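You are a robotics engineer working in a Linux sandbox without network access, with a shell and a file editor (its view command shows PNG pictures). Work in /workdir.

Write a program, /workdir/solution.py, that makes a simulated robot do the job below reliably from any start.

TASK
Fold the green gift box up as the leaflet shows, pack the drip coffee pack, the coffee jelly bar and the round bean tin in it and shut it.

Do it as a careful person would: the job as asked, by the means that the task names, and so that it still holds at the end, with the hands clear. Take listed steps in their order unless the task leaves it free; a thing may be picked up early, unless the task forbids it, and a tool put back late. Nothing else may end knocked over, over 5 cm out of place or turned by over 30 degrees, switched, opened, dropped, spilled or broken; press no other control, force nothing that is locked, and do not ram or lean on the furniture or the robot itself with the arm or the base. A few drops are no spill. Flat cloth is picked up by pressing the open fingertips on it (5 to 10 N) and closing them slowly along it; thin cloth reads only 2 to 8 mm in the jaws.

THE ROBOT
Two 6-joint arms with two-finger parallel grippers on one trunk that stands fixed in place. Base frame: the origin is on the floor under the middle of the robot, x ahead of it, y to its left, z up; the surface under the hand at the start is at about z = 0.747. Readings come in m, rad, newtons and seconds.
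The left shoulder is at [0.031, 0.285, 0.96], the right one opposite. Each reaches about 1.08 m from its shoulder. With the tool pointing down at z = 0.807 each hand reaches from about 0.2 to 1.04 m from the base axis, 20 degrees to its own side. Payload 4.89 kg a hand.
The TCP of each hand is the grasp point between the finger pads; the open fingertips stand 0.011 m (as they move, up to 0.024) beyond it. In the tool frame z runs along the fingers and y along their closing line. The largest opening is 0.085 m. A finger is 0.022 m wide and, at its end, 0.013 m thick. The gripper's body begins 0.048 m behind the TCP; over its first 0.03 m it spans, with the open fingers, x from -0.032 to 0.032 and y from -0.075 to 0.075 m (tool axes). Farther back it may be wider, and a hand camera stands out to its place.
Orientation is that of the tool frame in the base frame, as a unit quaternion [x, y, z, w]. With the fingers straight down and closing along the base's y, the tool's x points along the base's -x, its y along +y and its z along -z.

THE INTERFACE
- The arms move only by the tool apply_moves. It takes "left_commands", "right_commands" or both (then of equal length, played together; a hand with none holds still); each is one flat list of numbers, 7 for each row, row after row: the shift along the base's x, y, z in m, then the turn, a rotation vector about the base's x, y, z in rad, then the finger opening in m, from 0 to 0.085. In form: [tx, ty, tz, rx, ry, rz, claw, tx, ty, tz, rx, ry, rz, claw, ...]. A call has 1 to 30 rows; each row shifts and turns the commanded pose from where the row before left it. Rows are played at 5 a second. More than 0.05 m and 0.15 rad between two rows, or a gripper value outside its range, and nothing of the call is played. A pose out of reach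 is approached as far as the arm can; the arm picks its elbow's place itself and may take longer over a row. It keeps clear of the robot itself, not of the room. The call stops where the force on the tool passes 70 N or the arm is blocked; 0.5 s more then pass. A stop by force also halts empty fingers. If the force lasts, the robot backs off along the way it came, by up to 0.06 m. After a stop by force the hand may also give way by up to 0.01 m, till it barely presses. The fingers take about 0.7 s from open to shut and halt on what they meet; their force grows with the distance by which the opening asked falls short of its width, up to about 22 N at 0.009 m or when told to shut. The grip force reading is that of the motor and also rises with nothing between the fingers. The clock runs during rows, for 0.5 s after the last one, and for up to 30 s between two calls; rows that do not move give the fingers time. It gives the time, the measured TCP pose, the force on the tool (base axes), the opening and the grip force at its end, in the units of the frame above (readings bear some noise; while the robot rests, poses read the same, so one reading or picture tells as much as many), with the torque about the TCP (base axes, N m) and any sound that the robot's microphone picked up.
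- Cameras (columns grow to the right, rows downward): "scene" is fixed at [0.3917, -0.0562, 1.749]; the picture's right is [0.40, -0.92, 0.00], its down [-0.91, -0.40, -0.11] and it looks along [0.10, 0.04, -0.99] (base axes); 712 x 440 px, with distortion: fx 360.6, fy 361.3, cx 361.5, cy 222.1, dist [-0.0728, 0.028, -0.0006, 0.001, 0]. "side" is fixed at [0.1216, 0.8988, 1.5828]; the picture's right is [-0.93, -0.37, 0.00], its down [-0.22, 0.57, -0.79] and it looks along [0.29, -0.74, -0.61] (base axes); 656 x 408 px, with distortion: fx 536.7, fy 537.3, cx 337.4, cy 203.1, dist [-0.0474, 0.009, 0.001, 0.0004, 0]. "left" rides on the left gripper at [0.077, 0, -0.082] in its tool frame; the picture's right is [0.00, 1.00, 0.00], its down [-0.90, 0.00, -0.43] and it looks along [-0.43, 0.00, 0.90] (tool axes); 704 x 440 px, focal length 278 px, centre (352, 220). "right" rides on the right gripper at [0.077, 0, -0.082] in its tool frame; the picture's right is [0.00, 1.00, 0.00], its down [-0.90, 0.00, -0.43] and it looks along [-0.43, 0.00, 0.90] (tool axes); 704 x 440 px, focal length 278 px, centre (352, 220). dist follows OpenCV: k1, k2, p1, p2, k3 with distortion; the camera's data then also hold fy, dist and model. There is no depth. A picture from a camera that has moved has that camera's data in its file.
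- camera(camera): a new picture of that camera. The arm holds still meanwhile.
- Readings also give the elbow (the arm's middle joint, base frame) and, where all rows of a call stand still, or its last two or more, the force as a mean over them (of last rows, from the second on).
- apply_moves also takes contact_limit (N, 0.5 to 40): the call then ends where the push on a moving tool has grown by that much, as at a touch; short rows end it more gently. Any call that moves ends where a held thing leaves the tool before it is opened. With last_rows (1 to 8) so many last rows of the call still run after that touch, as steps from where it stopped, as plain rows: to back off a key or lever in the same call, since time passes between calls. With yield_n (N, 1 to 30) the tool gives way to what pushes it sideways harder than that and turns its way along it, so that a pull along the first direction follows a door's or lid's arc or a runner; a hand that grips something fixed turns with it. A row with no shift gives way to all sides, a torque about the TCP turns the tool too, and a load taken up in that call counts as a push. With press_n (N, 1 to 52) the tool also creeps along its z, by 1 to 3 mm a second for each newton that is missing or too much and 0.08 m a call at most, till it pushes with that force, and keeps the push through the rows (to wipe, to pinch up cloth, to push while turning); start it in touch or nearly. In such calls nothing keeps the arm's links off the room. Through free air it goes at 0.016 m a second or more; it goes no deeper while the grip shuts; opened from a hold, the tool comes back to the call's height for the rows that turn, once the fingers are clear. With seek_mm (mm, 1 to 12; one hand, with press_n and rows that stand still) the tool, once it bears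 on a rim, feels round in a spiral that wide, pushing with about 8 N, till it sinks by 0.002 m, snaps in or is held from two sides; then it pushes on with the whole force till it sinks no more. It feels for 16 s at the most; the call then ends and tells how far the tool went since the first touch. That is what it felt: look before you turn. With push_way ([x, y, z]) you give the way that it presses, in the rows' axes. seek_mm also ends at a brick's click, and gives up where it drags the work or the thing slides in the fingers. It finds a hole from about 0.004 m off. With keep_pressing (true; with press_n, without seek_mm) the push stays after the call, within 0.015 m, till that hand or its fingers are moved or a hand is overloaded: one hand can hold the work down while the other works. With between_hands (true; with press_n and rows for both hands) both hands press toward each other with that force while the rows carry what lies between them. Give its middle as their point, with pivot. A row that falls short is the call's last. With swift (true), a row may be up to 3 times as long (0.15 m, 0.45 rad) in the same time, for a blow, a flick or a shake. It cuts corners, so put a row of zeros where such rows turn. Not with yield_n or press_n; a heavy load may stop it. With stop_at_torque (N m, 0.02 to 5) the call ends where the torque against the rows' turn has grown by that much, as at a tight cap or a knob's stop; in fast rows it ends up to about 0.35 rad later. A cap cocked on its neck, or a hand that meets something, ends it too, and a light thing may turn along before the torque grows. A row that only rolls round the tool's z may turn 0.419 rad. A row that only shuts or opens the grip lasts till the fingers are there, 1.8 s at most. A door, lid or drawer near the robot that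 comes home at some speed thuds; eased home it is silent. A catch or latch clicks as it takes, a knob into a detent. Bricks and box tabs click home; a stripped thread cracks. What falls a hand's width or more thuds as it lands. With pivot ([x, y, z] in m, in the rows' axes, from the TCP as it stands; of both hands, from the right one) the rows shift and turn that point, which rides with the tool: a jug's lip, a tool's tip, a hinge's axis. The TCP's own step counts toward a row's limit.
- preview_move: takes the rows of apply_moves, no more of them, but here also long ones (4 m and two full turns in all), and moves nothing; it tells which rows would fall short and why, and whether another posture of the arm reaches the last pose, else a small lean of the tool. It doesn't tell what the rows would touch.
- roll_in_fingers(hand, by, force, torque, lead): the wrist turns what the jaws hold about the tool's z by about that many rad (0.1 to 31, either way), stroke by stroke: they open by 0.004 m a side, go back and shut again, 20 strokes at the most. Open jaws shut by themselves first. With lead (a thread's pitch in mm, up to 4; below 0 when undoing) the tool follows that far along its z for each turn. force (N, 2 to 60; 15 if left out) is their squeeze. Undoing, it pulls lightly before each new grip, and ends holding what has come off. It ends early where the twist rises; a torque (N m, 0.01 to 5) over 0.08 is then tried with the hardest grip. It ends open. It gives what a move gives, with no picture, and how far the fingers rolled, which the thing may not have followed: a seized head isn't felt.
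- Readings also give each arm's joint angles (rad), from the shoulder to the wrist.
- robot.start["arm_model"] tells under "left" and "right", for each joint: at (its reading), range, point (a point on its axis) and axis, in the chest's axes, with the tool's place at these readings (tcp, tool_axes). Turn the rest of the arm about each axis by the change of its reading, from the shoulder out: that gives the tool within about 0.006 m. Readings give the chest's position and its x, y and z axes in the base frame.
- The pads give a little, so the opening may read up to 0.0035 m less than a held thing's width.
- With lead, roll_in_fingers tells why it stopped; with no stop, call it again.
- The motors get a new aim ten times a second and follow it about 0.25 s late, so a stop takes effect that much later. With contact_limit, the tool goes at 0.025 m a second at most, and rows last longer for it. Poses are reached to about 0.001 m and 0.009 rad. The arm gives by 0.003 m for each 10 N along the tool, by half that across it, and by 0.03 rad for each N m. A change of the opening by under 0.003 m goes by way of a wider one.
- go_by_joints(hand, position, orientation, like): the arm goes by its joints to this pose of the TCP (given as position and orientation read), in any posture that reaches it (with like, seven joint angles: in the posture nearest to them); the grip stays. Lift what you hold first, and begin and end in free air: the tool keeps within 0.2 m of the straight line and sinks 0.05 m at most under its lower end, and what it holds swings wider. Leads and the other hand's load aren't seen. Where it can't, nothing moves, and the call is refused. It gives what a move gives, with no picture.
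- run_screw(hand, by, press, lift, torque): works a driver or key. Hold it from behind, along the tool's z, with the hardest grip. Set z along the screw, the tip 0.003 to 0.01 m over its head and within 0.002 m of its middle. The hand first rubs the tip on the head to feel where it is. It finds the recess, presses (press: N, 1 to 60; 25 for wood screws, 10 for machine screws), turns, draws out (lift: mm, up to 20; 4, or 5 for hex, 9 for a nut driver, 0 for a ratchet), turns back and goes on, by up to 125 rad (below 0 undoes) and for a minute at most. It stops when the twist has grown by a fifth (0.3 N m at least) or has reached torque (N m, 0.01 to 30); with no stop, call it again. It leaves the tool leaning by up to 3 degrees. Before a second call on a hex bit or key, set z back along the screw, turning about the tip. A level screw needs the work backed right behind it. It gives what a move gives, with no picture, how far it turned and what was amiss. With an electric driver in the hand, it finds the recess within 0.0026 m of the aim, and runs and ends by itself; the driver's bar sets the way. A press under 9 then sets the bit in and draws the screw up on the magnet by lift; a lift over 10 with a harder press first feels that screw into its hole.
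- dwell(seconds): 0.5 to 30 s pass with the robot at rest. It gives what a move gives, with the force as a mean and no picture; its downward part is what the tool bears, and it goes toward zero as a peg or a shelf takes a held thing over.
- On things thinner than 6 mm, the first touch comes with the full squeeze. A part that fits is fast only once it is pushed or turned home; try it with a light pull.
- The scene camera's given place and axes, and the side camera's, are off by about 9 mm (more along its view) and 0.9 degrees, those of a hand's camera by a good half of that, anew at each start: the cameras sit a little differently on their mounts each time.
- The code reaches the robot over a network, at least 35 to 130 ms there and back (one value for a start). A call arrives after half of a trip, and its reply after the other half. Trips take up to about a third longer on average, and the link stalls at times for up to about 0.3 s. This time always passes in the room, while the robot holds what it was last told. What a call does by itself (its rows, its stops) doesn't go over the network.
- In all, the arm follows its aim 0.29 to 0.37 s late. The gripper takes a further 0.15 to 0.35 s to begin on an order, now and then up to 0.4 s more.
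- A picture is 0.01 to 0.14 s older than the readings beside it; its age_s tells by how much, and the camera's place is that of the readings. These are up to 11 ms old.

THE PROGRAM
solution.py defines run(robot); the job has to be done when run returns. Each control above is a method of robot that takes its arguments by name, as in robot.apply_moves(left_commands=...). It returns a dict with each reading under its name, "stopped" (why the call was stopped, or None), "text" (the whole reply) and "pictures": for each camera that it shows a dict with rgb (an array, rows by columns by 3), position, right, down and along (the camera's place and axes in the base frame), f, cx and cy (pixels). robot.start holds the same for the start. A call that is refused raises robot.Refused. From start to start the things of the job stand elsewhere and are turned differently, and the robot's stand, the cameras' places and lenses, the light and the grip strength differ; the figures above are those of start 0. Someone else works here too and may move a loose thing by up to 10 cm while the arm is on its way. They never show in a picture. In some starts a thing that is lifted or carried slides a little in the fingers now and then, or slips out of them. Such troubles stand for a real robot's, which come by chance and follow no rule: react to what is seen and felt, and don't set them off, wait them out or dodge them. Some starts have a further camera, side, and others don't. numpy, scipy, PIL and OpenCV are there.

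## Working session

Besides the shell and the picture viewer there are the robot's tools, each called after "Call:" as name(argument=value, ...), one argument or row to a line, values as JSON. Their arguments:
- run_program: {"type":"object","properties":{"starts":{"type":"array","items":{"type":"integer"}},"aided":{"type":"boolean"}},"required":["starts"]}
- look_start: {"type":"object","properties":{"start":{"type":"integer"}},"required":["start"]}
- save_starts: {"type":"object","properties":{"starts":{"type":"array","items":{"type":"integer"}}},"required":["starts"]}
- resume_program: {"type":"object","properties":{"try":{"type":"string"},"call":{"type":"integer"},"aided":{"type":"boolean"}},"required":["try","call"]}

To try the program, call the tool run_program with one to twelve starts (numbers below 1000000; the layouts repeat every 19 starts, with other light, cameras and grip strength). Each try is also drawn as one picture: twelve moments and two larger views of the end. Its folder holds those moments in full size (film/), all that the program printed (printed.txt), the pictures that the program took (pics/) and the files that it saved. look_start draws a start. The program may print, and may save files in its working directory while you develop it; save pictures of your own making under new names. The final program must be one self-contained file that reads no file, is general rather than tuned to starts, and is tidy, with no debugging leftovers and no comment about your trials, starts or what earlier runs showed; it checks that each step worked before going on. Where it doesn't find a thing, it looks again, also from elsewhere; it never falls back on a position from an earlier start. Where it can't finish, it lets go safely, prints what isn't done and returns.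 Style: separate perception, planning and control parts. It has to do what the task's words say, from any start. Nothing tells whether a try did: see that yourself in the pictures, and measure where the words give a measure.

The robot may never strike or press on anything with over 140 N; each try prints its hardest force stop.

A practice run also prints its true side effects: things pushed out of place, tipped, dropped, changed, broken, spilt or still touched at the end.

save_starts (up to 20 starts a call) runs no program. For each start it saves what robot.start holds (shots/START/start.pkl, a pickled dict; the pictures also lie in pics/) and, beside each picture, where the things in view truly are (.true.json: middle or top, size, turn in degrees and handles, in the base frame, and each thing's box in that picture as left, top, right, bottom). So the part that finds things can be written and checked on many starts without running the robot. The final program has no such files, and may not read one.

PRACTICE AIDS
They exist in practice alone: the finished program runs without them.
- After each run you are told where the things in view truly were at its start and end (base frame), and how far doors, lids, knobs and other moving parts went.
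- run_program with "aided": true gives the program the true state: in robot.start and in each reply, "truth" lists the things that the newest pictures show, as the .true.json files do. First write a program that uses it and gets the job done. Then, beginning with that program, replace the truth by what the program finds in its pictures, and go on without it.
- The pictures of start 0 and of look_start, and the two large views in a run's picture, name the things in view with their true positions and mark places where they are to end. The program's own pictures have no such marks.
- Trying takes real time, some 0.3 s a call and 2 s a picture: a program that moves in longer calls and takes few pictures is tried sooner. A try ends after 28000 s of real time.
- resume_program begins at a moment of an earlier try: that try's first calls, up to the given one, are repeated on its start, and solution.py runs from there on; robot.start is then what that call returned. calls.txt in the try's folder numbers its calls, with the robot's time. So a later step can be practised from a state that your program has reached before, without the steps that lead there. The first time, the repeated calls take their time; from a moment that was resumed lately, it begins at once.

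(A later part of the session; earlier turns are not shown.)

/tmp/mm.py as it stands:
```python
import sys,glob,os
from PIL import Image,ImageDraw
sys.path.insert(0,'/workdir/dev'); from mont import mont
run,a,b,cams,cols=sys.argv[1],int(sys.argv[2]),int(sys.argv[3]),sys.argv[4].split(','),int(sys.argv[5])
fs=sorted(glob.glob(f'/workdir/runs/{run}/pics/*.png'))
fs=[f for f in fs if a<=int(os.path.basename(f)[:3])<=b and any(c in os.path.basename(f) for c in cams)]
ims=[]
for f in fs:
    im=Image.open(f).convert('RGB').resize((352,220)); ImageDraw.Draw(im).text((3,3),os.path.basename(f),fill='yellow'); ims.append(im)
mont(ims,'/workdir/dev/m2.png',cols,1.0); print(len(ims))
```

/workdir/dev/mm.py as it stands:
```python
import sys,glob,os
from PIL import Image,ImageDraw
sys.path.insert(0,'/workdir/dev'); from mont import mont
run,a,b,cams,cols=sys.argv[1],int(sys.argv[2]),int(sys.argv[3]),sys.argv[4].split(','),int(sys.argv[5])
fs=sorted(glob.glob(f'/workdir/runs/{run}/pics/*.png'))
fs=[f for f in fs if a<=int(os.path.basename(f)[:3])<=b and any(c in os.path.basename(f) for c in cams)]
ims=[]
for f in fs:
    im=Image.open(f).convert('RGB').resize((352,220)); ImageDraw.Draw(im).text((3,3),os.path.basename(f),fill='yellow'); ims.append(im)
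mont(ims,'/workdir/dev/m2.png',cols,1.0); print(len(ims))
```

View /workdir/runs/107_start390/film.png

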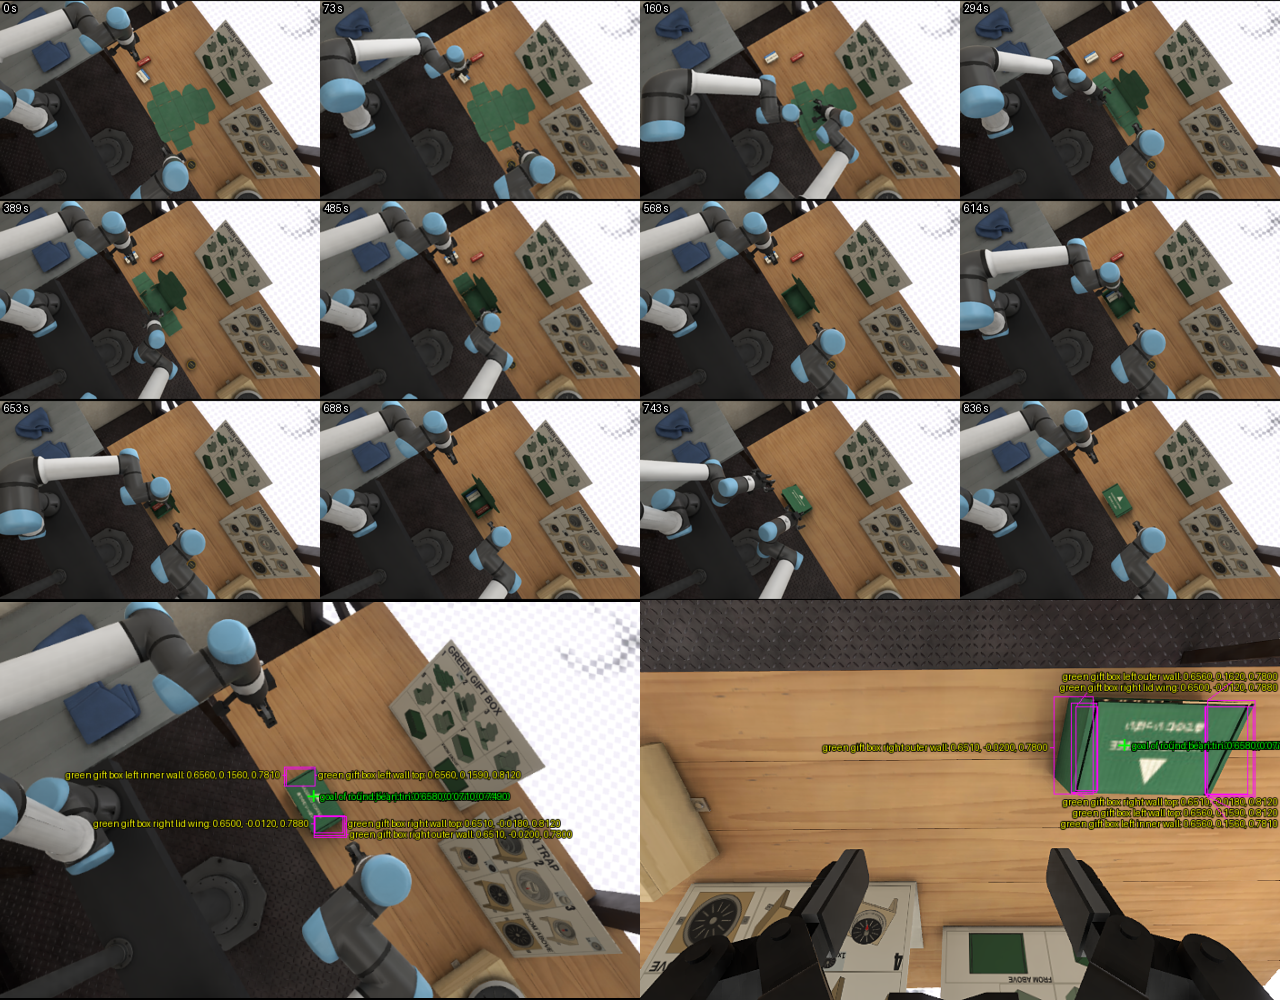

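```bash
cd /workdir && cat src/40_control.py
```

```text
# ======================================================================================
# Control
# ======================================================================================

ROW_TIME, MOST_ROWS = 0.2, 30


class Mishap(Exception):
    """A move, a grip or a look did not go as planned; the step may be tried again."""


class Arms:
    """Moves the hands through poses, and keeps track of what they were last told and what they felt."""

    def __init__(self, robot):
        self.robot, self.reading, self.clicks = robot, robot.start, 0
        self.aim = {hand: self.measured(hand).opened(min(WIDE, self.width(hand))) for hand in HANDS}

    def measured(self, hand):
        rot = Rotation.from_quat(self.reading[f"{hand}_orientation"])
        return Pose(np.array(self.reading[f"{hand}_position"]) + rot.apply(TIP * Z), rot, self.width(hand))

    def width(self, hand):
        return max(0.0, float(self.reading[f"{hand}_width"]))

    def call(self, control, **arguments):
        try:
            self.reading = getattr(self.robot, control)(**arguments)
        except self.robot.Refused as refusal:
            raise Mishap(f"{control} was refused: {refusal}") from refusal
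        self.clicks += sum(line.count("click") for line in self.reading["text"].splitlines() if "heard" in line)

    def rows(self, paths, speed, spin):
        """The paths cut into rows of poses, in step with each other and led by the present aims."""
        rows = [{hand: self.aim[hand] for hand in paths}]
        for goals in zip(*paths.values()):
            starts, goals = rows[-1], dict(zip(paths, goals))
            time = max(max(np.linalg.norm(goals[hand].tip - starts[hand].tip) / speed,
                           np.degrees((goals[hand].rot * starts[hand].rot.inv()).magnitude()) / spin) for hand in paths)
            count = max(1, int(np.ceil(time / ROW_TIME - 1e-6)))
            rows += [{hand: starts[hand].toward(goals[hand], (i + 1) / count) for hand in paths} for i in range(count)]
        return rows

    def play(self, rows, options):
        commands = {f"{hand}_commands": [float(number) for last, row in zip(rows, rows[1:]) for number in (
            *(row[hand].tcp - last[hand].tcp), *(row[hand].rot * last[hand].rot.inv()).as_rotvec(), row[hand].width)]
            for hand in rows[0]}
        self.call("apply_moves", **commands, **options)
        stopped, fell_short = self.reading["stopped"], "out of reach" in self.reading["text"]
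        for hand, pose in rows[-1].items():
            on_course = not (stopped or fell_short or "press_n" in options)
            self.aim[hand] = pose if on_course else self.measured(hand).opened(pose.width)
        if fell_short and any(np.linalg.norm(pose.tcp - self.aim[hand].tcp) > 0.004 for hand, pose in rows[-1].items()):
            raise Mishap("a pose was out of reach")
        return stopped

    def move(self, paths, speed=0.22, spin=40, rest=0, carrying=False, **options):
        """Moves the hands, each to a pose or through a list of poses. Returns whether a touch ended the move."""
        paths = {hand: path if isinstance(path, list) else [path] for hand, path in paths.items()}
        rows = self.rows({hand: path + path[-1:] * rest for hand, path in paths.items()}, speed, spin)
        while len(rows) > 1:
            stopped = self.play(rows[:MOST_ROWS + 1], options)
            if not stopped:
                rows = rows[MOST_ROWS:]
            elif "as much as was asked" in stopped:
                return True
            elif "left the tool" in stopped and not carrying:
                # Card that slides out from between the fingers ends the call too: go on with the rest.
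                played = int(re.search(r"row (\d+)", stopped).group(1))
                rest_of_rows = rows[min(played + 1, len(rows) - 1):]
                rows = self.rows({hand: [row[hand] for row in rest_of_rows] for hand in paths}, speed, spin)
            else:
                raise Mishap(stopped.split(";")[0])
        return False

    def go(self, hand, path, **how):
        return self.move({hand: path}, **how)

    def shift(self, hand, shift, **how):
        return self.go(hand, self.aim[hand].shifted(shift), **how)

    def grip(self, hand, width, **how):
        self.go(hand, self.aim[hand].opened(width), rest=3, **how)

    def wait(self, seconds):
        self.call("dwell", seconds=seconds)

    def press(self, hand, force, keep=False, rest=6):
        """Presses straight down from where the hand is."""
        self.go(hand, self.aim[hand], rest=rest, press_n=force, push_way=[0, 0, -1], keep_pressing=keep)

    def at_level(self, hand, height):
        """The hand's present aim, taken straight up or down to a height in the base frame."""
        return self.aim[hand].shifted((height - self.aim[hand].tip[2]) * Z)

    def hold_down(self, hand, pose, force):
        """Sets a fingertip down from just above a pose and keeps it pressing."""
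        self.go(hand, pose.shifted(0.012 * Z))
        self.go(hand, pose.shifted(0.002 * Z), speed=0.05)
        self.press(hand, force, keep=True)

    def lift_off(self, hand, shift=0.03 * Z):
        """Ends a press. The push lingers in the robot's own aim, so that is set anew in free air."""
        self.shift(hand, shift)
        pose = self.measured(hand).opened(self.aim[hand].width)
        self.call("go_by_joints", hand=hand, position=pose.tcp.tolist(), orientation=pose.rot.as_quat().tolist(),
                  like=list(self.reading[f"{hand}_joint angles"]))
        self.aim[hand] = pose
```

```bash
cd /workdir && sed -n 1,330p src/50_job.py
```

```text
# ======================================================================================
# The job
# ======================================================================================

PINCHED = 0.0008                        # an opening over this has card between the fingers
LID_PARTS = ("back", "lid", "tuck", "left wing", "right wing")


def strip_parts(hand):
    return tuple(f"{hand} {part}" for part in ("outer", "bridge", "inner"))


def check(condition, trouble):
    if not condition:
        raise Mishap(trouble)


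class Job:
    """The steps of the job. Each checks its own result and raises Mishap if it is not there."""

    def __init__(self, robot):
        self.arms, self.eyes = Arms(robot), Eyes(robot)
        self.box = self.layout = None
        self.holder = None              # the hand that pinches the front wall
        self.carrier = None             # the hand that carries a good
        self.load = None                # that good, where it lay
        self.slots = SLOTS              # where the goods go in the box
        self.fallen = set()             # the kinds that may have tumbled, since carrying them went wrong
        self.clicks_before = {}         # side -> the clicks heard before its wall was first rolled over

    def steps(self):
        """What each step is to do, its action, and the folds that it may change."""
        ears = {hand: (f"{hand} front ear", f"{hand} back ear", "back") for hand in HANDS}
        return [
            ("find the blank", self.survey, ()),
            ("move the goods out of the way", self.clear_table, ()),
            ("raise the front wall", self.raise_front, ("front",)),
            ("slide the blank into place", self.place_blank, ("front",)),
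            ("fold the front and back walls", self.fold_walls, ("front", "back")),
            *[(f"fold the {hand} ears in", partial(self.fold_ears, hand), ears[hand]) for hand in ("right", "left")],
            *[(f"raise the {hand} wall", partial(self.raise_side, hand), strip_parts(hand)) for hand in HANDS],
            *[(f"roll the {hand} wall over", partial(self.roll_side, hand), strip_parts(hand)) for hand in HANDS],
            ("slide the box into place", self.place_box, ()),
            *[(f"pack the {kind.name}", partial(self.pack, kind), ()) for kind in GOODS],
            ("make room for the lid's flaps", self.clear_walls, ()),
            ("fold the lid's wings and tuck flap", self.fold_flaps, LID_PARTS),
            ("shut the lid", self.shut_lid, LID_PARTS),
        ]

    def attempt(self, action, folds, tries=6):
        for tried in range(tries):
            try:
                if tried:
                    self.withdraw()
                if tried and self.layout is not None:
                    self.look(*folds)
                return action()
            except Mishap as mishap:
                print(f"Trouble: {mishap}.")
        raise Mishap("it failed at every try")

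    # ---- Looking, and getting about

    def park(self, *hands):
        self.arms.move({hand: lookout(self.box, hand) for hand in hands or HANDS})

    def free_hands(self):
        return [hand for hand in HANDS if self.arms.aim[hand].tip[2] > TABLE + 0.22 and hand != self.carrier]

    def expect(self, folds):
        self.box = self.box.changed(folds)

    def look(self, *unsure):
        """Finds the box anew; if the pictures do not settle it, from other places too. Returns the views."""
        views = []
        for elsewhere in (None, (0.16, -0.05, 0.33), (0.3, 0.05, 0.36)):
            if elsewhere and self.free_hands():
                self.arms.move({hand: lookout(self.box, hand, *elsewhere) for hand in self.free_hands()})
            views = self.eyes.views() + views[:3]
            for view in views[:3]:
                view.keep_to(self.layout.backdrop)
            for far in (False, True):
                box, agreement, doubt = fit_box(views, self.box, unsure, far)
                if agreement > 0.55 and doubt < 0.002:
                    self.box = box
                    return views
        raise Mishap("the box was not seen as it should be")

    def close_in(self, plan):
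        """Takes the hands to the poses that `plan` gives for the box, and follows the box if it has been moved."""
        for _ in range(4):
            known = self.box
            self.arms.move(plan(known))
            self.look()
            if distance(known, self.box) < 0.007 and abs(known.yaw - self.box.yaw) < 3:
                self.box = known
                return
            self.arms.move({hand: self.arms.aim[hand].shifted(0.08 * Z) for hand in plan(known)})
        raise Mishap("the box does not stay where it is")

    def withdraw(self):
        """Lets go of everything, a carried good where it came from, and takes both hands up and clear.
        A move that fails does not keep the next from being tried."""
        arms = self.arms
        if self.carrier:
            self.fallen.add(self.load.kind)
        for hand in HANDS:
            if hand == self.carrier and arms.width(hand) > 0.01:
                with suppress(Mishap):
                    back = good_grip(self.load, hand, HIGH, arms.aim[hand].heading)
                    arms.go(hand, [arms.at_level(hand, back.tip[2]), back, back.shifted((LOW - HIGH) * Z)])
                    arms.shift(hand, -(LOW + 0.001) * Z, contact_limit=4)
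            if arms.aim[hand].tip[2] < TABLE + 0.22:
                with suppress(Mishap):
                    if arms.width(hand) > PINCHED:
                        arms.grip(hand, min(WIDE, arms.width(hand) + 0.015))
                    arms.lift_off(hand, arms.aim[hand].rot.apply(-0.06 * Z))
                with suppress(Mishap):
                    arms.go(hand, within_reach(hand, arms.at_level(hand, max(TABLE + 0.25, arms.aim[hand].tip[2]))))
        self.holder = self.carrier = None
        if self.box is not None:
            self.park()

    def hold_front(self, hand, wall, **style):
        """Pinches the front wall and brings it to an angle; `style` goes to front_grip."""
        arms = self.arms
        if self.holder != hand:
            self.let_front_go()
            angle, width = max(70, self.box.value("front")), 0.04 if self.box.value("front") > 70 else 0.06
            self.close_in(lambda box: {hand: [front_grip(box, hand, angle, 0, width, **{**style, "height": height})
                                              for height in (0.16, 0.1)]})
            arms.go(hand, front_grip(self.box, hand, angle, 0, width, **style), speed=0.1)
            arms.grip(hand, 0.0)
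            self.holder = hand
        arms.go(hand, front_grip(self.box, hand, wall, **style), speed=0.1)
        self.check_hold()
        self.expect({"front": wall})
        self.look()

    def check_hold(self):
        check(self.arms.width(self.holder) > PINCHED, "the front wall is not between the fingers")

    def let_front_go(self):
        if self.holder is not None:
            hand, self.holder = self.holder, None
            self.arms.grip(hand, 0.04)
            self.arms.shift(hand, self.arms.aim[hand].rot.apply(-0.07 * Z))
            self.arms.shift(hand, 0.08 * Z)
            self.park(hand)

    # ---- The table

    def survey(self):
        """Finds the blank, and from views of it all round learns the cameras' errors and the free table."""
        blank = find_blank(self.eyes.first_views()) if self.box is None else None
        for place in (Placed(0.6, 0.0), Placed(0.45, 0.15), Placed(0.7, -0.1)):
            if blank is None:
                self.arms.move({hand: lookout(place, hand, 0.3, height=0.33) for hand in HANDS})
                blank = find_blank(self.eyes.views())
        check(blank is not None, "the blank was not seen")
        self.box, middle, views = blank, Placed(*blank.point(0.05, 0, 0)[:2]), []
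        for hand in HANDS:
            for heading in (65, -65):
                self.arms.move({hand: lookout(middle, hand, 0.03, 0, 0.24, heading * SIDE[hand]),
                                OTHER[hand]: lookout(middle, OTHER[hand], 0.33, -0.03, 0.3)}, spin=42)
                views += self.eyes.views(hand, *([OTHER[hand]] if heading > 0 else []))
        self.park()
        views += self.eyes.views(*self.eyes.mounts)
        blank = self.eyes.calibrate(views)
        check(blank is not None, "the views of the blank do not agree")
        self.box, self.layout = blank, Layout(find_table(views, blank), blank)

    def find(self, *kinds):
        """The goods of these kinds, sought from ever other places until all are seen."""
        found = {}
        for elsewhere in (None, (0.42, 0, 0.3), (0.3, 0.15, 0.3), (0.12, -0.1, 0.33)):
            if elsewhere:
                self.arms.move({hand: lookout(self.box, hand, *elsewhere) for hand in self.free_hands()})
            views = self.eyes.views()
            found = {kind: found.get(kind) or find_good(views, kind, self.layout.table, kind in self.fallen)
                     for kind in kinds}
            if all(found.values()):
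                return list(found.values())
        raise Mishap("not seen: " + ", ".join(kind.name for kind, good in found.items() if good is None))

    def pick(self, good):
        """Picks a good up after a last look from close by, and returns the hand that has it. One that stands on
        its edge is laid flat first."""
        arms, kind = self.arms, good.kind
        hand, height, heading = "left" if good.y > self.box.y else "right", 0.15, 0.0
        for _ in range(8):
            arms.go(hand, good_grip(good, hand, height, heading, WIDE))
            heading = arms.aim[hand].heading
            known, good = good, find_good(self.eyes.views(hand), kind, around(good, 0.16), kind in self.fallen)
            check(good is not None, f"the {kind.name} is not where it was")
            check(has_room(good, self.box, 0.07), f"the {kind.name} lies too near the box")
            if height < 0.1 and distance(known, good) < 0.005:
                if not good.kind.is_tall:
                    break
                arms.grip(hand, 0.0)
                arms.go(hand, tipping(good, hand, heading, self.box, self.layout.table), speed=0.05)
            if height < 0.1:
                arms.go(hand, good_grip(known, hand, 0.15, heading, WIDE))
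            height = 0.05 if distance(known, good) < 0.03 and height > 0.1 else 0.15
        else:
            raise Mishap(f"the {kind.name} does not stay where it is")
        width = good.kind.width + 0.02
        arms.go(hand, good_grip(good, hand, 0.025, heading, width), rest=1)
        touched = arms.go(hand, good_grip(good, hand, 0, heading, width), contact_limit=6)
        check(not touched, f"the fingers met something beside the {kind.name}")
        arms.grip(hand, 0.0)
        self.check_grip(hand, good.kind)
        self.carrier, self.load = hand, good
        self.carry(good_grip(good, hand, LOW, heading))
        return hand

    def check_grip(self, hand, kind):
        check(abs(self.arms.width(hand) - kind.width) < 0.005, f"the {kind.name} is not in the fingers")

    def carry(self, path):
        self.arms.go(self.carrier, path, speed=0.18, carrying=True)
        self.check_grip(self.carrier, self.load.kind)

    def put_down(self, place, slack, level=0.0):
        """Lowers the carried good to a level above the table, opens by `slack` and rises. It may touch down
        early if it has slid in the fingers, or if they meet another good."""
        arms, hand = self.arms, self.carrier
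        arms.go(hand, good_grip(place, hand, level - 0.001), contact_limit=4, carrying=True)
        above = arms.measured(hand).tip[2] - good_grip(place, hand).tip[2]
        check(above < 0.035, f"the {place.kind.name} does not go down")
        self.carrier = None
        arms.grip(hand, place.kind.width + slack)
        arms.go(hand, good_grip(place, hand, 0.04, width=place.kind.width + slack), speed=0.1)
        arms.go(hand, good_grip(place, hand, 0.12, width=place.kind.width + slack))

    def clear_table(self):
        """Parks the goods that lie where the blank or the fingers will pass."""
        for _ in range(6):
            goods, zone = self.find(*GOODS), self.layout.keep_clear(self.box)
            in_the_way = [good for good in goods if (footprint(good, 0.005) & zone).any()]
            if not in_the_way:
                return
            good = max(in_the_way, key=lambda good: distance(good, self.box))
            place = self.layout.parking_place(good, [other for other in goods if other is not good], zone)
            check(place is not None, f"there is no room for the {good.kind.name}")
            self.carry(good_grip(place, self.pick(good), LOW))
            self.put_down(place, 0.02)
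            self.park()
            self.look()
        raise Mishap("the goods are still in the way")

    # ---- The front and the back wall

    def raise_front(self):
        """Lifts the flat wall by its edge, then pushes it up from below; the other hand holds the floor."""
        if self.box.value("front") > 40:
            return
        arms = self.arms
        hand = "left" if sin(self.box.yaw) < 0.1 else "right"
        other, v = OTHER[hand], LIFT_V * SIDE[hand] * (1 if cos(self.box.yaw) > 0 else -1)
        self.close_in(lambda box: {hand: edge_finger(box, v, -0.135, 0.08),
                                   other: floor_hold(box, other, v).shifted(0.08 * Z)})
        for _ in range(5):
            arms.hold_down(other, floor_hold(self.box, other, v), 13)
            if self.box.value("front") >= 13:
                break
            # A first small lift leaves the edge a little above the table, where the finger's face can carry it.
            top, rests_at = (0.02, 3) if self.box.value("front") < 2 else (0.042, 22)
            arms.go(hand, edge_finger(self.box, v, -FRONT_U - 0.005, 0.012))
            arms.go(hand, edge_finger(self.box, v, -FRONT_U - 0.005, -0.004), speed=0.008, rest=1)
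            arms.go(hand, edge_ramp(self.box, v, top), speed=0.03)
            arms.wait(4)
            arms.go(hand, edge_finger(self.box, v, -0.135, 0.06))
            arms.lift_off(other, 0.015 * Z)
            self.box = self.box.moved(0.007, 0).changed({"front": rests_at})
            self.look("front")
        else:
            raise Mishap("the front wall's edge did not come up")
        arms.go(hand, wall_push(self.box, v), speed=0.1)
        arms.wait(3)
        arms.shift(hand, self.box.way(-0.03, 0, 0.06))
        arms.lift_off(other)
        arms.move({side: arms.aim[side].shifted(0.1 * Z) for side in HANDS})
        self.park()
        self.expect({"front": 52})
        self.look("front")
        check(self.box.value("front") > 40, "the front wall did not stay up")

    def place_blank(self):
        """Slides and turns the blank by its front wall to where both hands can work on it."""
        goal = self.layout.folding_place(self.box)
        route = self.layout.route(self.box, goal)
        hand = "left" if np.mean([stop.point(-FLOOR_U, 0, 0)[1] for stop in route]) > goal.y else "right"
        span = route[-1].yaw - route[0].yaw
        roll = min((-90, 90), key=lambda roll: abs(wrap(self.box.yaw - SIDE[hand] * roll) + span / 2))
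        self.arms.go(OTHER[hand], lookout(goal, OTHER[hand], 0.33))
        self.hold_front(hand, 90, out=0, roll=roll)
        self.slide(self.layout.route(self.box, goal))
        self.expect({"front": 55})
        self.look("front")
        check(distance(self.box, goal) < 0.03 and abs(self.box.yaw) < 5, "the blank did not arrive")

    def slide(self, route):
        """Takes the box by its pinched front wall through these places, and lets go."""
        grip = self.arms.aim[self.holder]
        self.arms.go(self.holder, [carried(grip, self.box, stop) for stop in route], speed=0.08, spin=25)
        self.box = replace(self.box, x=route[-1].x, y=route[-1].y, yaw=wrap(route[-1].yaw))
        self.let_front_go()
        self.park()

    def fold_walls(self):
        """Sets both creases by folding them far past upright and waiting, since the card springs back. The back
        crease is folded by carrying the floor over it while the lid is held flat."""
        arms, hand, other = self.arms, "right", "left"
        self.hold_front(hand, 90)
        if self.box.value("back") < 50:
            arms.go(other, lid_hold(self.box, other).shifted(0.13 * Z))
            arms.hold_down(other, lid_hold(self.box, other), 15)
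            flip = floor_flip(self.box, hand)
            arms.go(hand, flip, speed=0.15)
            arms.wait(9)
            arms.go(hand, flip[:6:-1], speed=0.15)
            arms.lift_off(other)
            arms.shift(other, vec(0, 0.15, 0.12))
            self.park(other)
            arms.go(hand, flip[6::-1], speed=0.15)
            self.check_hold()
            self.expect({"back": 60})
            self.look("back")
        overfold = [front_grip(self.box, hand, wall) for wall in (90, 105, 120, 136.5)]
```

```bash
cd /workdir && grep -n "def edge_finger" -A 32 src/30_plan.py && grep -n "TABLE" src/00_head.py src/10_model.py | head && ls dev | tr '\n' ' ' | head -c 3000
```

```text
111:def edge_finger(box, v, u, z, back=0.0):
112-    """The shut fingers in front of the front wall, with their leading edge at (u, z)."""
113-    rot = turn(V, -back) * DOWN
114-    return box.hand(vec(u, v, z) + rot.apply(0.011 * U), rot)
115-
116-
117-def edge_ramp(box, v, top):
118-    """Pushes against the flat wall's edge and rises with it. The finger gains on the edge's arc all the way, so
119-    the blank slides a little under the holding hand and the push that carries the edge up never slackens."""
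120-    length = FRONT_U - FLOOR_U
121-    gains = {-0.004: 0.0045, 0.004: 0.007, 0.012: 0.008, 0.02: 0.009, 0.031: 0.0105, 0.042: 0.011}
122-    return [edge_finger(box, v, gain - FLOOR_U - np.sqrt(length ** 2 - z ** 2), z)
123-            for z, gain in gains.items() if z <= top]
124-
125-
126-def wall_push(box, v):
127-    """From under the lifted edge until the front wall is past upright."""
128-    arc = ((0.075, 4, 0), (0.064, 4, 0), (0.057, 12, 3), (0.057, 25, 7), (0.057, 38, 11), (0.055, 52, 15),
129-           (0.048, 68, 15), (0.045, 85, 15), (0.045, 100, 15))
130-    return [edge_finger(box, v, -FLOOR_U - radius * cos(angle), radius * sin(angle), back)
131-            for radius, angle, back in arc]
132-
133-
134-def front_grip(box, hand, wall, floor=0.0, width=0.0, height=0.03, out=30, roll=-90):
135-    """The fingers astride the front wall, which is folded by `wall` on a floor tipped up by `floor`."""
136-    radius = 2 * FLOOR_U + 0.002 * min(1, floor / 30)
137-    crease = vec(FLOOR_U - radius * cos(floor), SIDE[hand] * 0.035, radius * sin(floor) + HALF_CARD)
138-    tilt = floor + wall - 90
139-    return box.hand(crease + turn(V, tilt).apply(Z) * height, leaning(hand, out, -tilt, roll), width)
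140-
141-
142-def carried(pose, start, stop):
143-    """The pose of a hand that holds a thing, once the thing has gone from one place to another."""
src/00_head.py:20:TABLE = 0.747
src/10_model.py:69:        return vec(self.x, self.y, TABLE)
build.sh cam.py chk.py dr.sh dry.py e1.py e10.py e11.py e12.py e13.py e14.py e15.py e2.py e3.py e4.py e5.py e6.py e7.py e8.py e9.py ed.py end.py final_057.py final_061.py final_072.py final_078.py final_084.py final_089.py final_092.py final_101.py final_107.py goods.py inbox.py inbox2.py inpics.py l.sh last.sh lib0.py lib1.py lib2.py lint.py lk.py m.png m072.png m2.png m343.pkl mm.py model.py mont.py off.py ortho.png peaks.py reach.py s.sh scenes0.png scenes1.png scenes2.png scenes3.png src_046 src_055 src_057 src_061 src_072 src_078 src_082 src_084 src_089 src_092 src_101 src_107 st.sh steps.py steps2.py steps3.py steps4.py sum.py t_343.py t_inbox.py t_mask.py t_outline.py t_shots.py t_tumbled.py t_tumbled2.py t_unsure.py tail.py 
```

```bash
cd /workdir && python3 dev/mm.py 107_start390 86 115 left,right 4
```

```text
8
```

View /workdir/dev/m2.png

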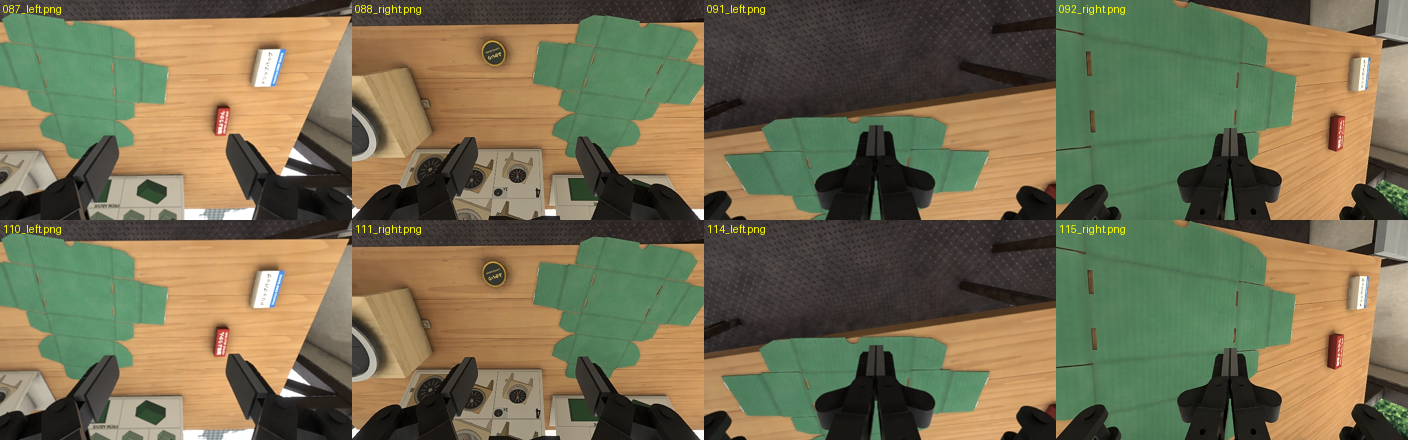

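```bash
cd /workdir && cat dev/build.sh && ls -t runs | head -30 | tr '\n' ' ' && ls runs | grep -E "^10[3-6]" && tail -60 runs/$(ls runs | grep -E "^106" | head -1)/solution.py && head -30 runs/$(ls runs | grep -E "^105" | head -1)/printed.txt
```

```text
#!/bin/bash
# build.sh final | build.sh "stop=3,tries=2" | build.sh "stop=9" RUN STEP
cd /workdir; cat src/*.py > solution.py
[ "$1" = final ] && exit 0
X=""
if [ -n "$2" ]; then f=$(ls -d /workdir/runs/$2*/ | head -1)state$3.pkl; c=$(python3 -c "import pickle;print(pickle.load(open('$f','rb'))['call'])"); X="state='$f',call=$c,"; echo "resume $(basename $(dirname $f)) call $c"; fi
printf "\n\nCFG=dict($X$1)\n" >> solution.py; cat dev/tail.py >> solution.py
107_start398 107_start392 107_start396 107_start395 107_start397 107_start393 107_start390 107_start394 107_start388 107_start387 107_start389 107_start391 106_start379 105_start379 104_start379 103_start379 102_start378 102_start376 102_start380 102_start377 102_start384 102_start382 102_start379 102_start381 102_start383 102_start362 102_start386 102_start385 101_start375 101_start372 103_start379
104_start379
105_start379
106_start379
import numpy as np
def run(robot):
    z0=0.747-0.004+0.024; rng=np.random.default_rng(0)
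    for n,count in((4,90),):
        stops=0; fs=[]
        for i in range(count):
            d=rng.uniform(-0.0005,0.0005,2)
            r=robot.apply_moves(left_commands=[d[0],d[1],0.016,0,0,0,0]+[0]*14)
            down=r['left_position'][2]-z0
            r=robot.apply_moves(left_commands=[-d[0]/2,-d[1]/2,-(down-0.007)/2,0,0,0,0]*2+[0,0,-0.007/n,0,0,0,0]*n+[0]*7)
            fs.append(r['left_force'][2])
            if r['stopped']: stops+=1; print(n,i,r['stopped'][:90],r['left_position'],r['left_force'])
        print('rows',n,'stops',stops,'of',count,'Fz',np.percentile(fs,[0,50,100]),'down',down)
    robot.apply_moves(left_commands=[0,0,0.04,0,0,0,0],right_commands=[0,0,0.04,0,0,0,0])
down 0.016199999999999992
down 0.016699999999999937
down 0.015000000000000013
3 16 stopped in row 4 (left hand): the force on the tool passed its limit at 70 N (the readings [0.5094, 0.1765, 0.7709] [-0.2, 0.5, 1.2]
3 21 stopped in row 4 (left hand): the force on the tool passed its limit at 70 N (the readings [0.5081, 0.1771, 0.7709] [0.2, -0.4, 0.6]
3 22 stopped in row 4 (left hand): the force on the tool passed its limit at 70 N (the readings [0.5081, 0.1771, 0.7709] [-0.5, -0.7, 1.1]
3 31 stopped in row 4 (left hand): the force on the tool passed its limit at 70 N (the readings [0.5076, 0.1776, 0.7707] [-1.1, 0.7, 2.8]
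3 41 stopped in row 4 (left hand): the force on the tool passed its limit at 70 N (the readings [0.5075, 0.178, 0.7709] [-0.4, -0.6, 0.3]
3 44 stopped in row 4 (left hand): the force on the tool passed its limit at 70 N (the readings [0.5067, 0.1774, 0.771] [-0.4, 0.4, 0.8]
3 46 stopped in row 4 (left hand): the force on the tool passed its limit at 70 N (the readings [0.5058, 0.1775, 0.7708] [-0.2, 0.3, 0.8]
3 47 stopped in row 4 (left hand): the force on the tool passed its limit at 70 N (the readings [0.5059, 0.177, 0.7709] [-0.8, -0.1, 0.0]
rows 3 stops 8 of 80 Fz [ 0.  10.2 14.4] down 0.015800000000000036
down 0.015800000000000036
down 0.016900000000000026
down 0.015000000000000013
2 3 stopped in row 3 (left hand): the force on the tool passed its limit at 70 N (the readings [0.5065, 0.1775, 0.7709] [-0.7, 0.5, 0.2]
2 9 stopped in row 3 (left hand): the force on the tool passed its limit at 70 N (the readings [0.5081, 0.1762, 0.7708] [-0.1, 0.0, 0.1]
2 17 stopped in row 3 (left hand): the force on the tool passed its limit at 70 N (the readings [0.508, 0.1758, 0.7709] [1.2, 0.1, 0.2]
2 18 stopped in row 3 (left hand): the force on the tool passed its limit at 70 N (the readings [0.5078, 0.1769, 0.7709] [0.3, -0.6, 1.6]
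2 25 stopped in row 3 (left hand): the force on the tool passed its limit at 70 N (the readings [0.5074, 0.1775, 0.7711] [0.3, -0.4, 1.4]
rows 2 stops 5 of 30 Fz [ 0.1   9.45 13.2 ] down 0.015000000000000013
```

```bash
cd /workdir; cmp solution.py dev/final_107.py && cmp solution.py runs/107_start398/solution.py && echo "identical to the tried file"; python3 -m py_compile solution.py && echo compiles; grep -n -E "open\(|pickle|truth|imwrite|imread|np\.load|np\.save|CFG|TODO|debug|trial|start ?[0-9]" solution.py; grep -n "print(" solution.py; sed -n 1,30p solution.py; cat src/60_run.py; for d in runs/107_start*; do echo "== $d"; cat $d/printed.txt; echo; done
```

```text
identical to the tried file
compiles
392:                    trial = thing.moved(u / 1000, v / 1000, swing / 2)
393:                    trial_score = self.score(trial)
394:                    if trial_score > score:
395:                        thing, score = trial, trial_score
470:        trial, trial_mounts = unpack(values)
471:        return np.concatenate([contour.misfit(trial, trial_mounts.get(contour.view.name)) for contour in contours])
503:            trials = [box.changed({name: angle}) for angle in (likely, *range(0, 101, 5))]
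504:            box = max(trials, key=lambda trial: evidence.score(trial) - 5 * abs(trial.value(name) - likely))
670:        trial = pose.turned(turn(np.cross(Z, root - pose.tip), lean), pose.tip)
671:        if np.linalg.norm(trial.tip - trial.rot.apply(Z) * WRIST - root) < ARM_REACH:
673:    return trial
592:                  if quality > least + 0.15 and region[footprint(good, 0)].mean() > 0.7]
601:    covered = footprint(blank, 0.01) & (GRID_X >= front)
607:def footprint(thing, margin, taller_than=0.0):
726:        zone = np.any([footprint(stop, 0.03) for stop in self.route(blank, goal)], axis=0)
733:                        *[footprint(other, 0.075) for other in others]], axis=0)
885:    return not (around(good, radius) & footprint(box, 0, taller_than=0.02)).any()
1224:                print(f"Trouble: {mishap}.")
1405:            in_the_way = [good for good in goods if (footprint(good, 0.005) & zone).any()]
1843:            print(f"Could not {what}: {mishap}.")
1844:            print("Not done: " + "; ".join(what for what, _, _ in steps[done:]) + ".")
1846:    print("The box is folded, packed and shut.")
"""Fold the green gift box as its leaflet shows, pack the three coffee goods in it and shut it.

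The file has six parts: geometry, models of the things, perception, planning, control and the job.
Lengths are in m and angles in degrees. The box's own frame lies on the table under the middle of
its floor: u points to the lid, v to the left and z up.
"""
import re
from contextlib import suppress
from dataclasses import dataclass, field, replace
from functools import partial

import cv2
import numpy as np
from scipy.spatial.transform import Rotation

# ======================================================================================
# Geometry
# ======================================================================================

TABLE = 0.747
TIP = 0.024                     # the shut fingertips stand this far beyond the TCP
U, V, Z = np.eye(3)
HANDS = ("left", "right")
SIDE = {"left": 1, "right": -1}
OTHER = {"left": "right", "right": "left"}


def vec(*parts):
    return np.array(parts, float)

def run(robot):
    job = Job(robot)
    steps = job.steps()
    for done, (what, action, folds) in enumerate(steps):
        try:
            job.attempt(action, folds)
        except Mishap as mishap:
            with suppress(Mishap):
                job.withdraw()
            print(f"Could not {what}: {mishap}.")
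            print("Not done: " + "; ".join(what for what, _, _ in steps[done:]) + ".")
            return
    print("The box is folded, packed and shut.")
== runs/107_start387
The box is folded, packed and shut.

== runs/107_start388
The box is folded, packed and shut.

== runs/107_start389
Trouble: the coffee jelly bar is not in the fingers.
The box is folded, packed and shut.

== runs/107_start390
Trouble: the coffee jelly bar is not in the fingers.
Trouble: stopped in row 6 (left hand): the force on the tool passed its limit at 70 N (the readings are from after the stop).
The box is folded, packed and shut.

== runs/107_start391
The box is folded, packed and shut.

== runs/107_start392
Trouble: stopped in row 10 (left hand): the held thing left the tool.
The box is folded, packed and shut.

== runs/107_start393
Trouble: the right wall did not stay up.
The box is folded, packed and shut.

== runs/107_start394
The box is folded, packed and shut.

== runs/107_start395
The box is folded, packed and shut.

== runs/107_start396
Trouble: stopped in row 12 (left hand): the held thing left the tool.
The box is folded, packed and shut.

== runs/107_start397
The box is folded, packed and shut.

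== runs/107_start398
Trouble: stopped in row 8 (left hand): the held thing left the tool.
Trouble: stopped in row 4 (left hand): the held thing left the tool.
Trouble: stopped in row 8 (right hand): the held thing left the tool.
The box is folded, packed and shut.
```

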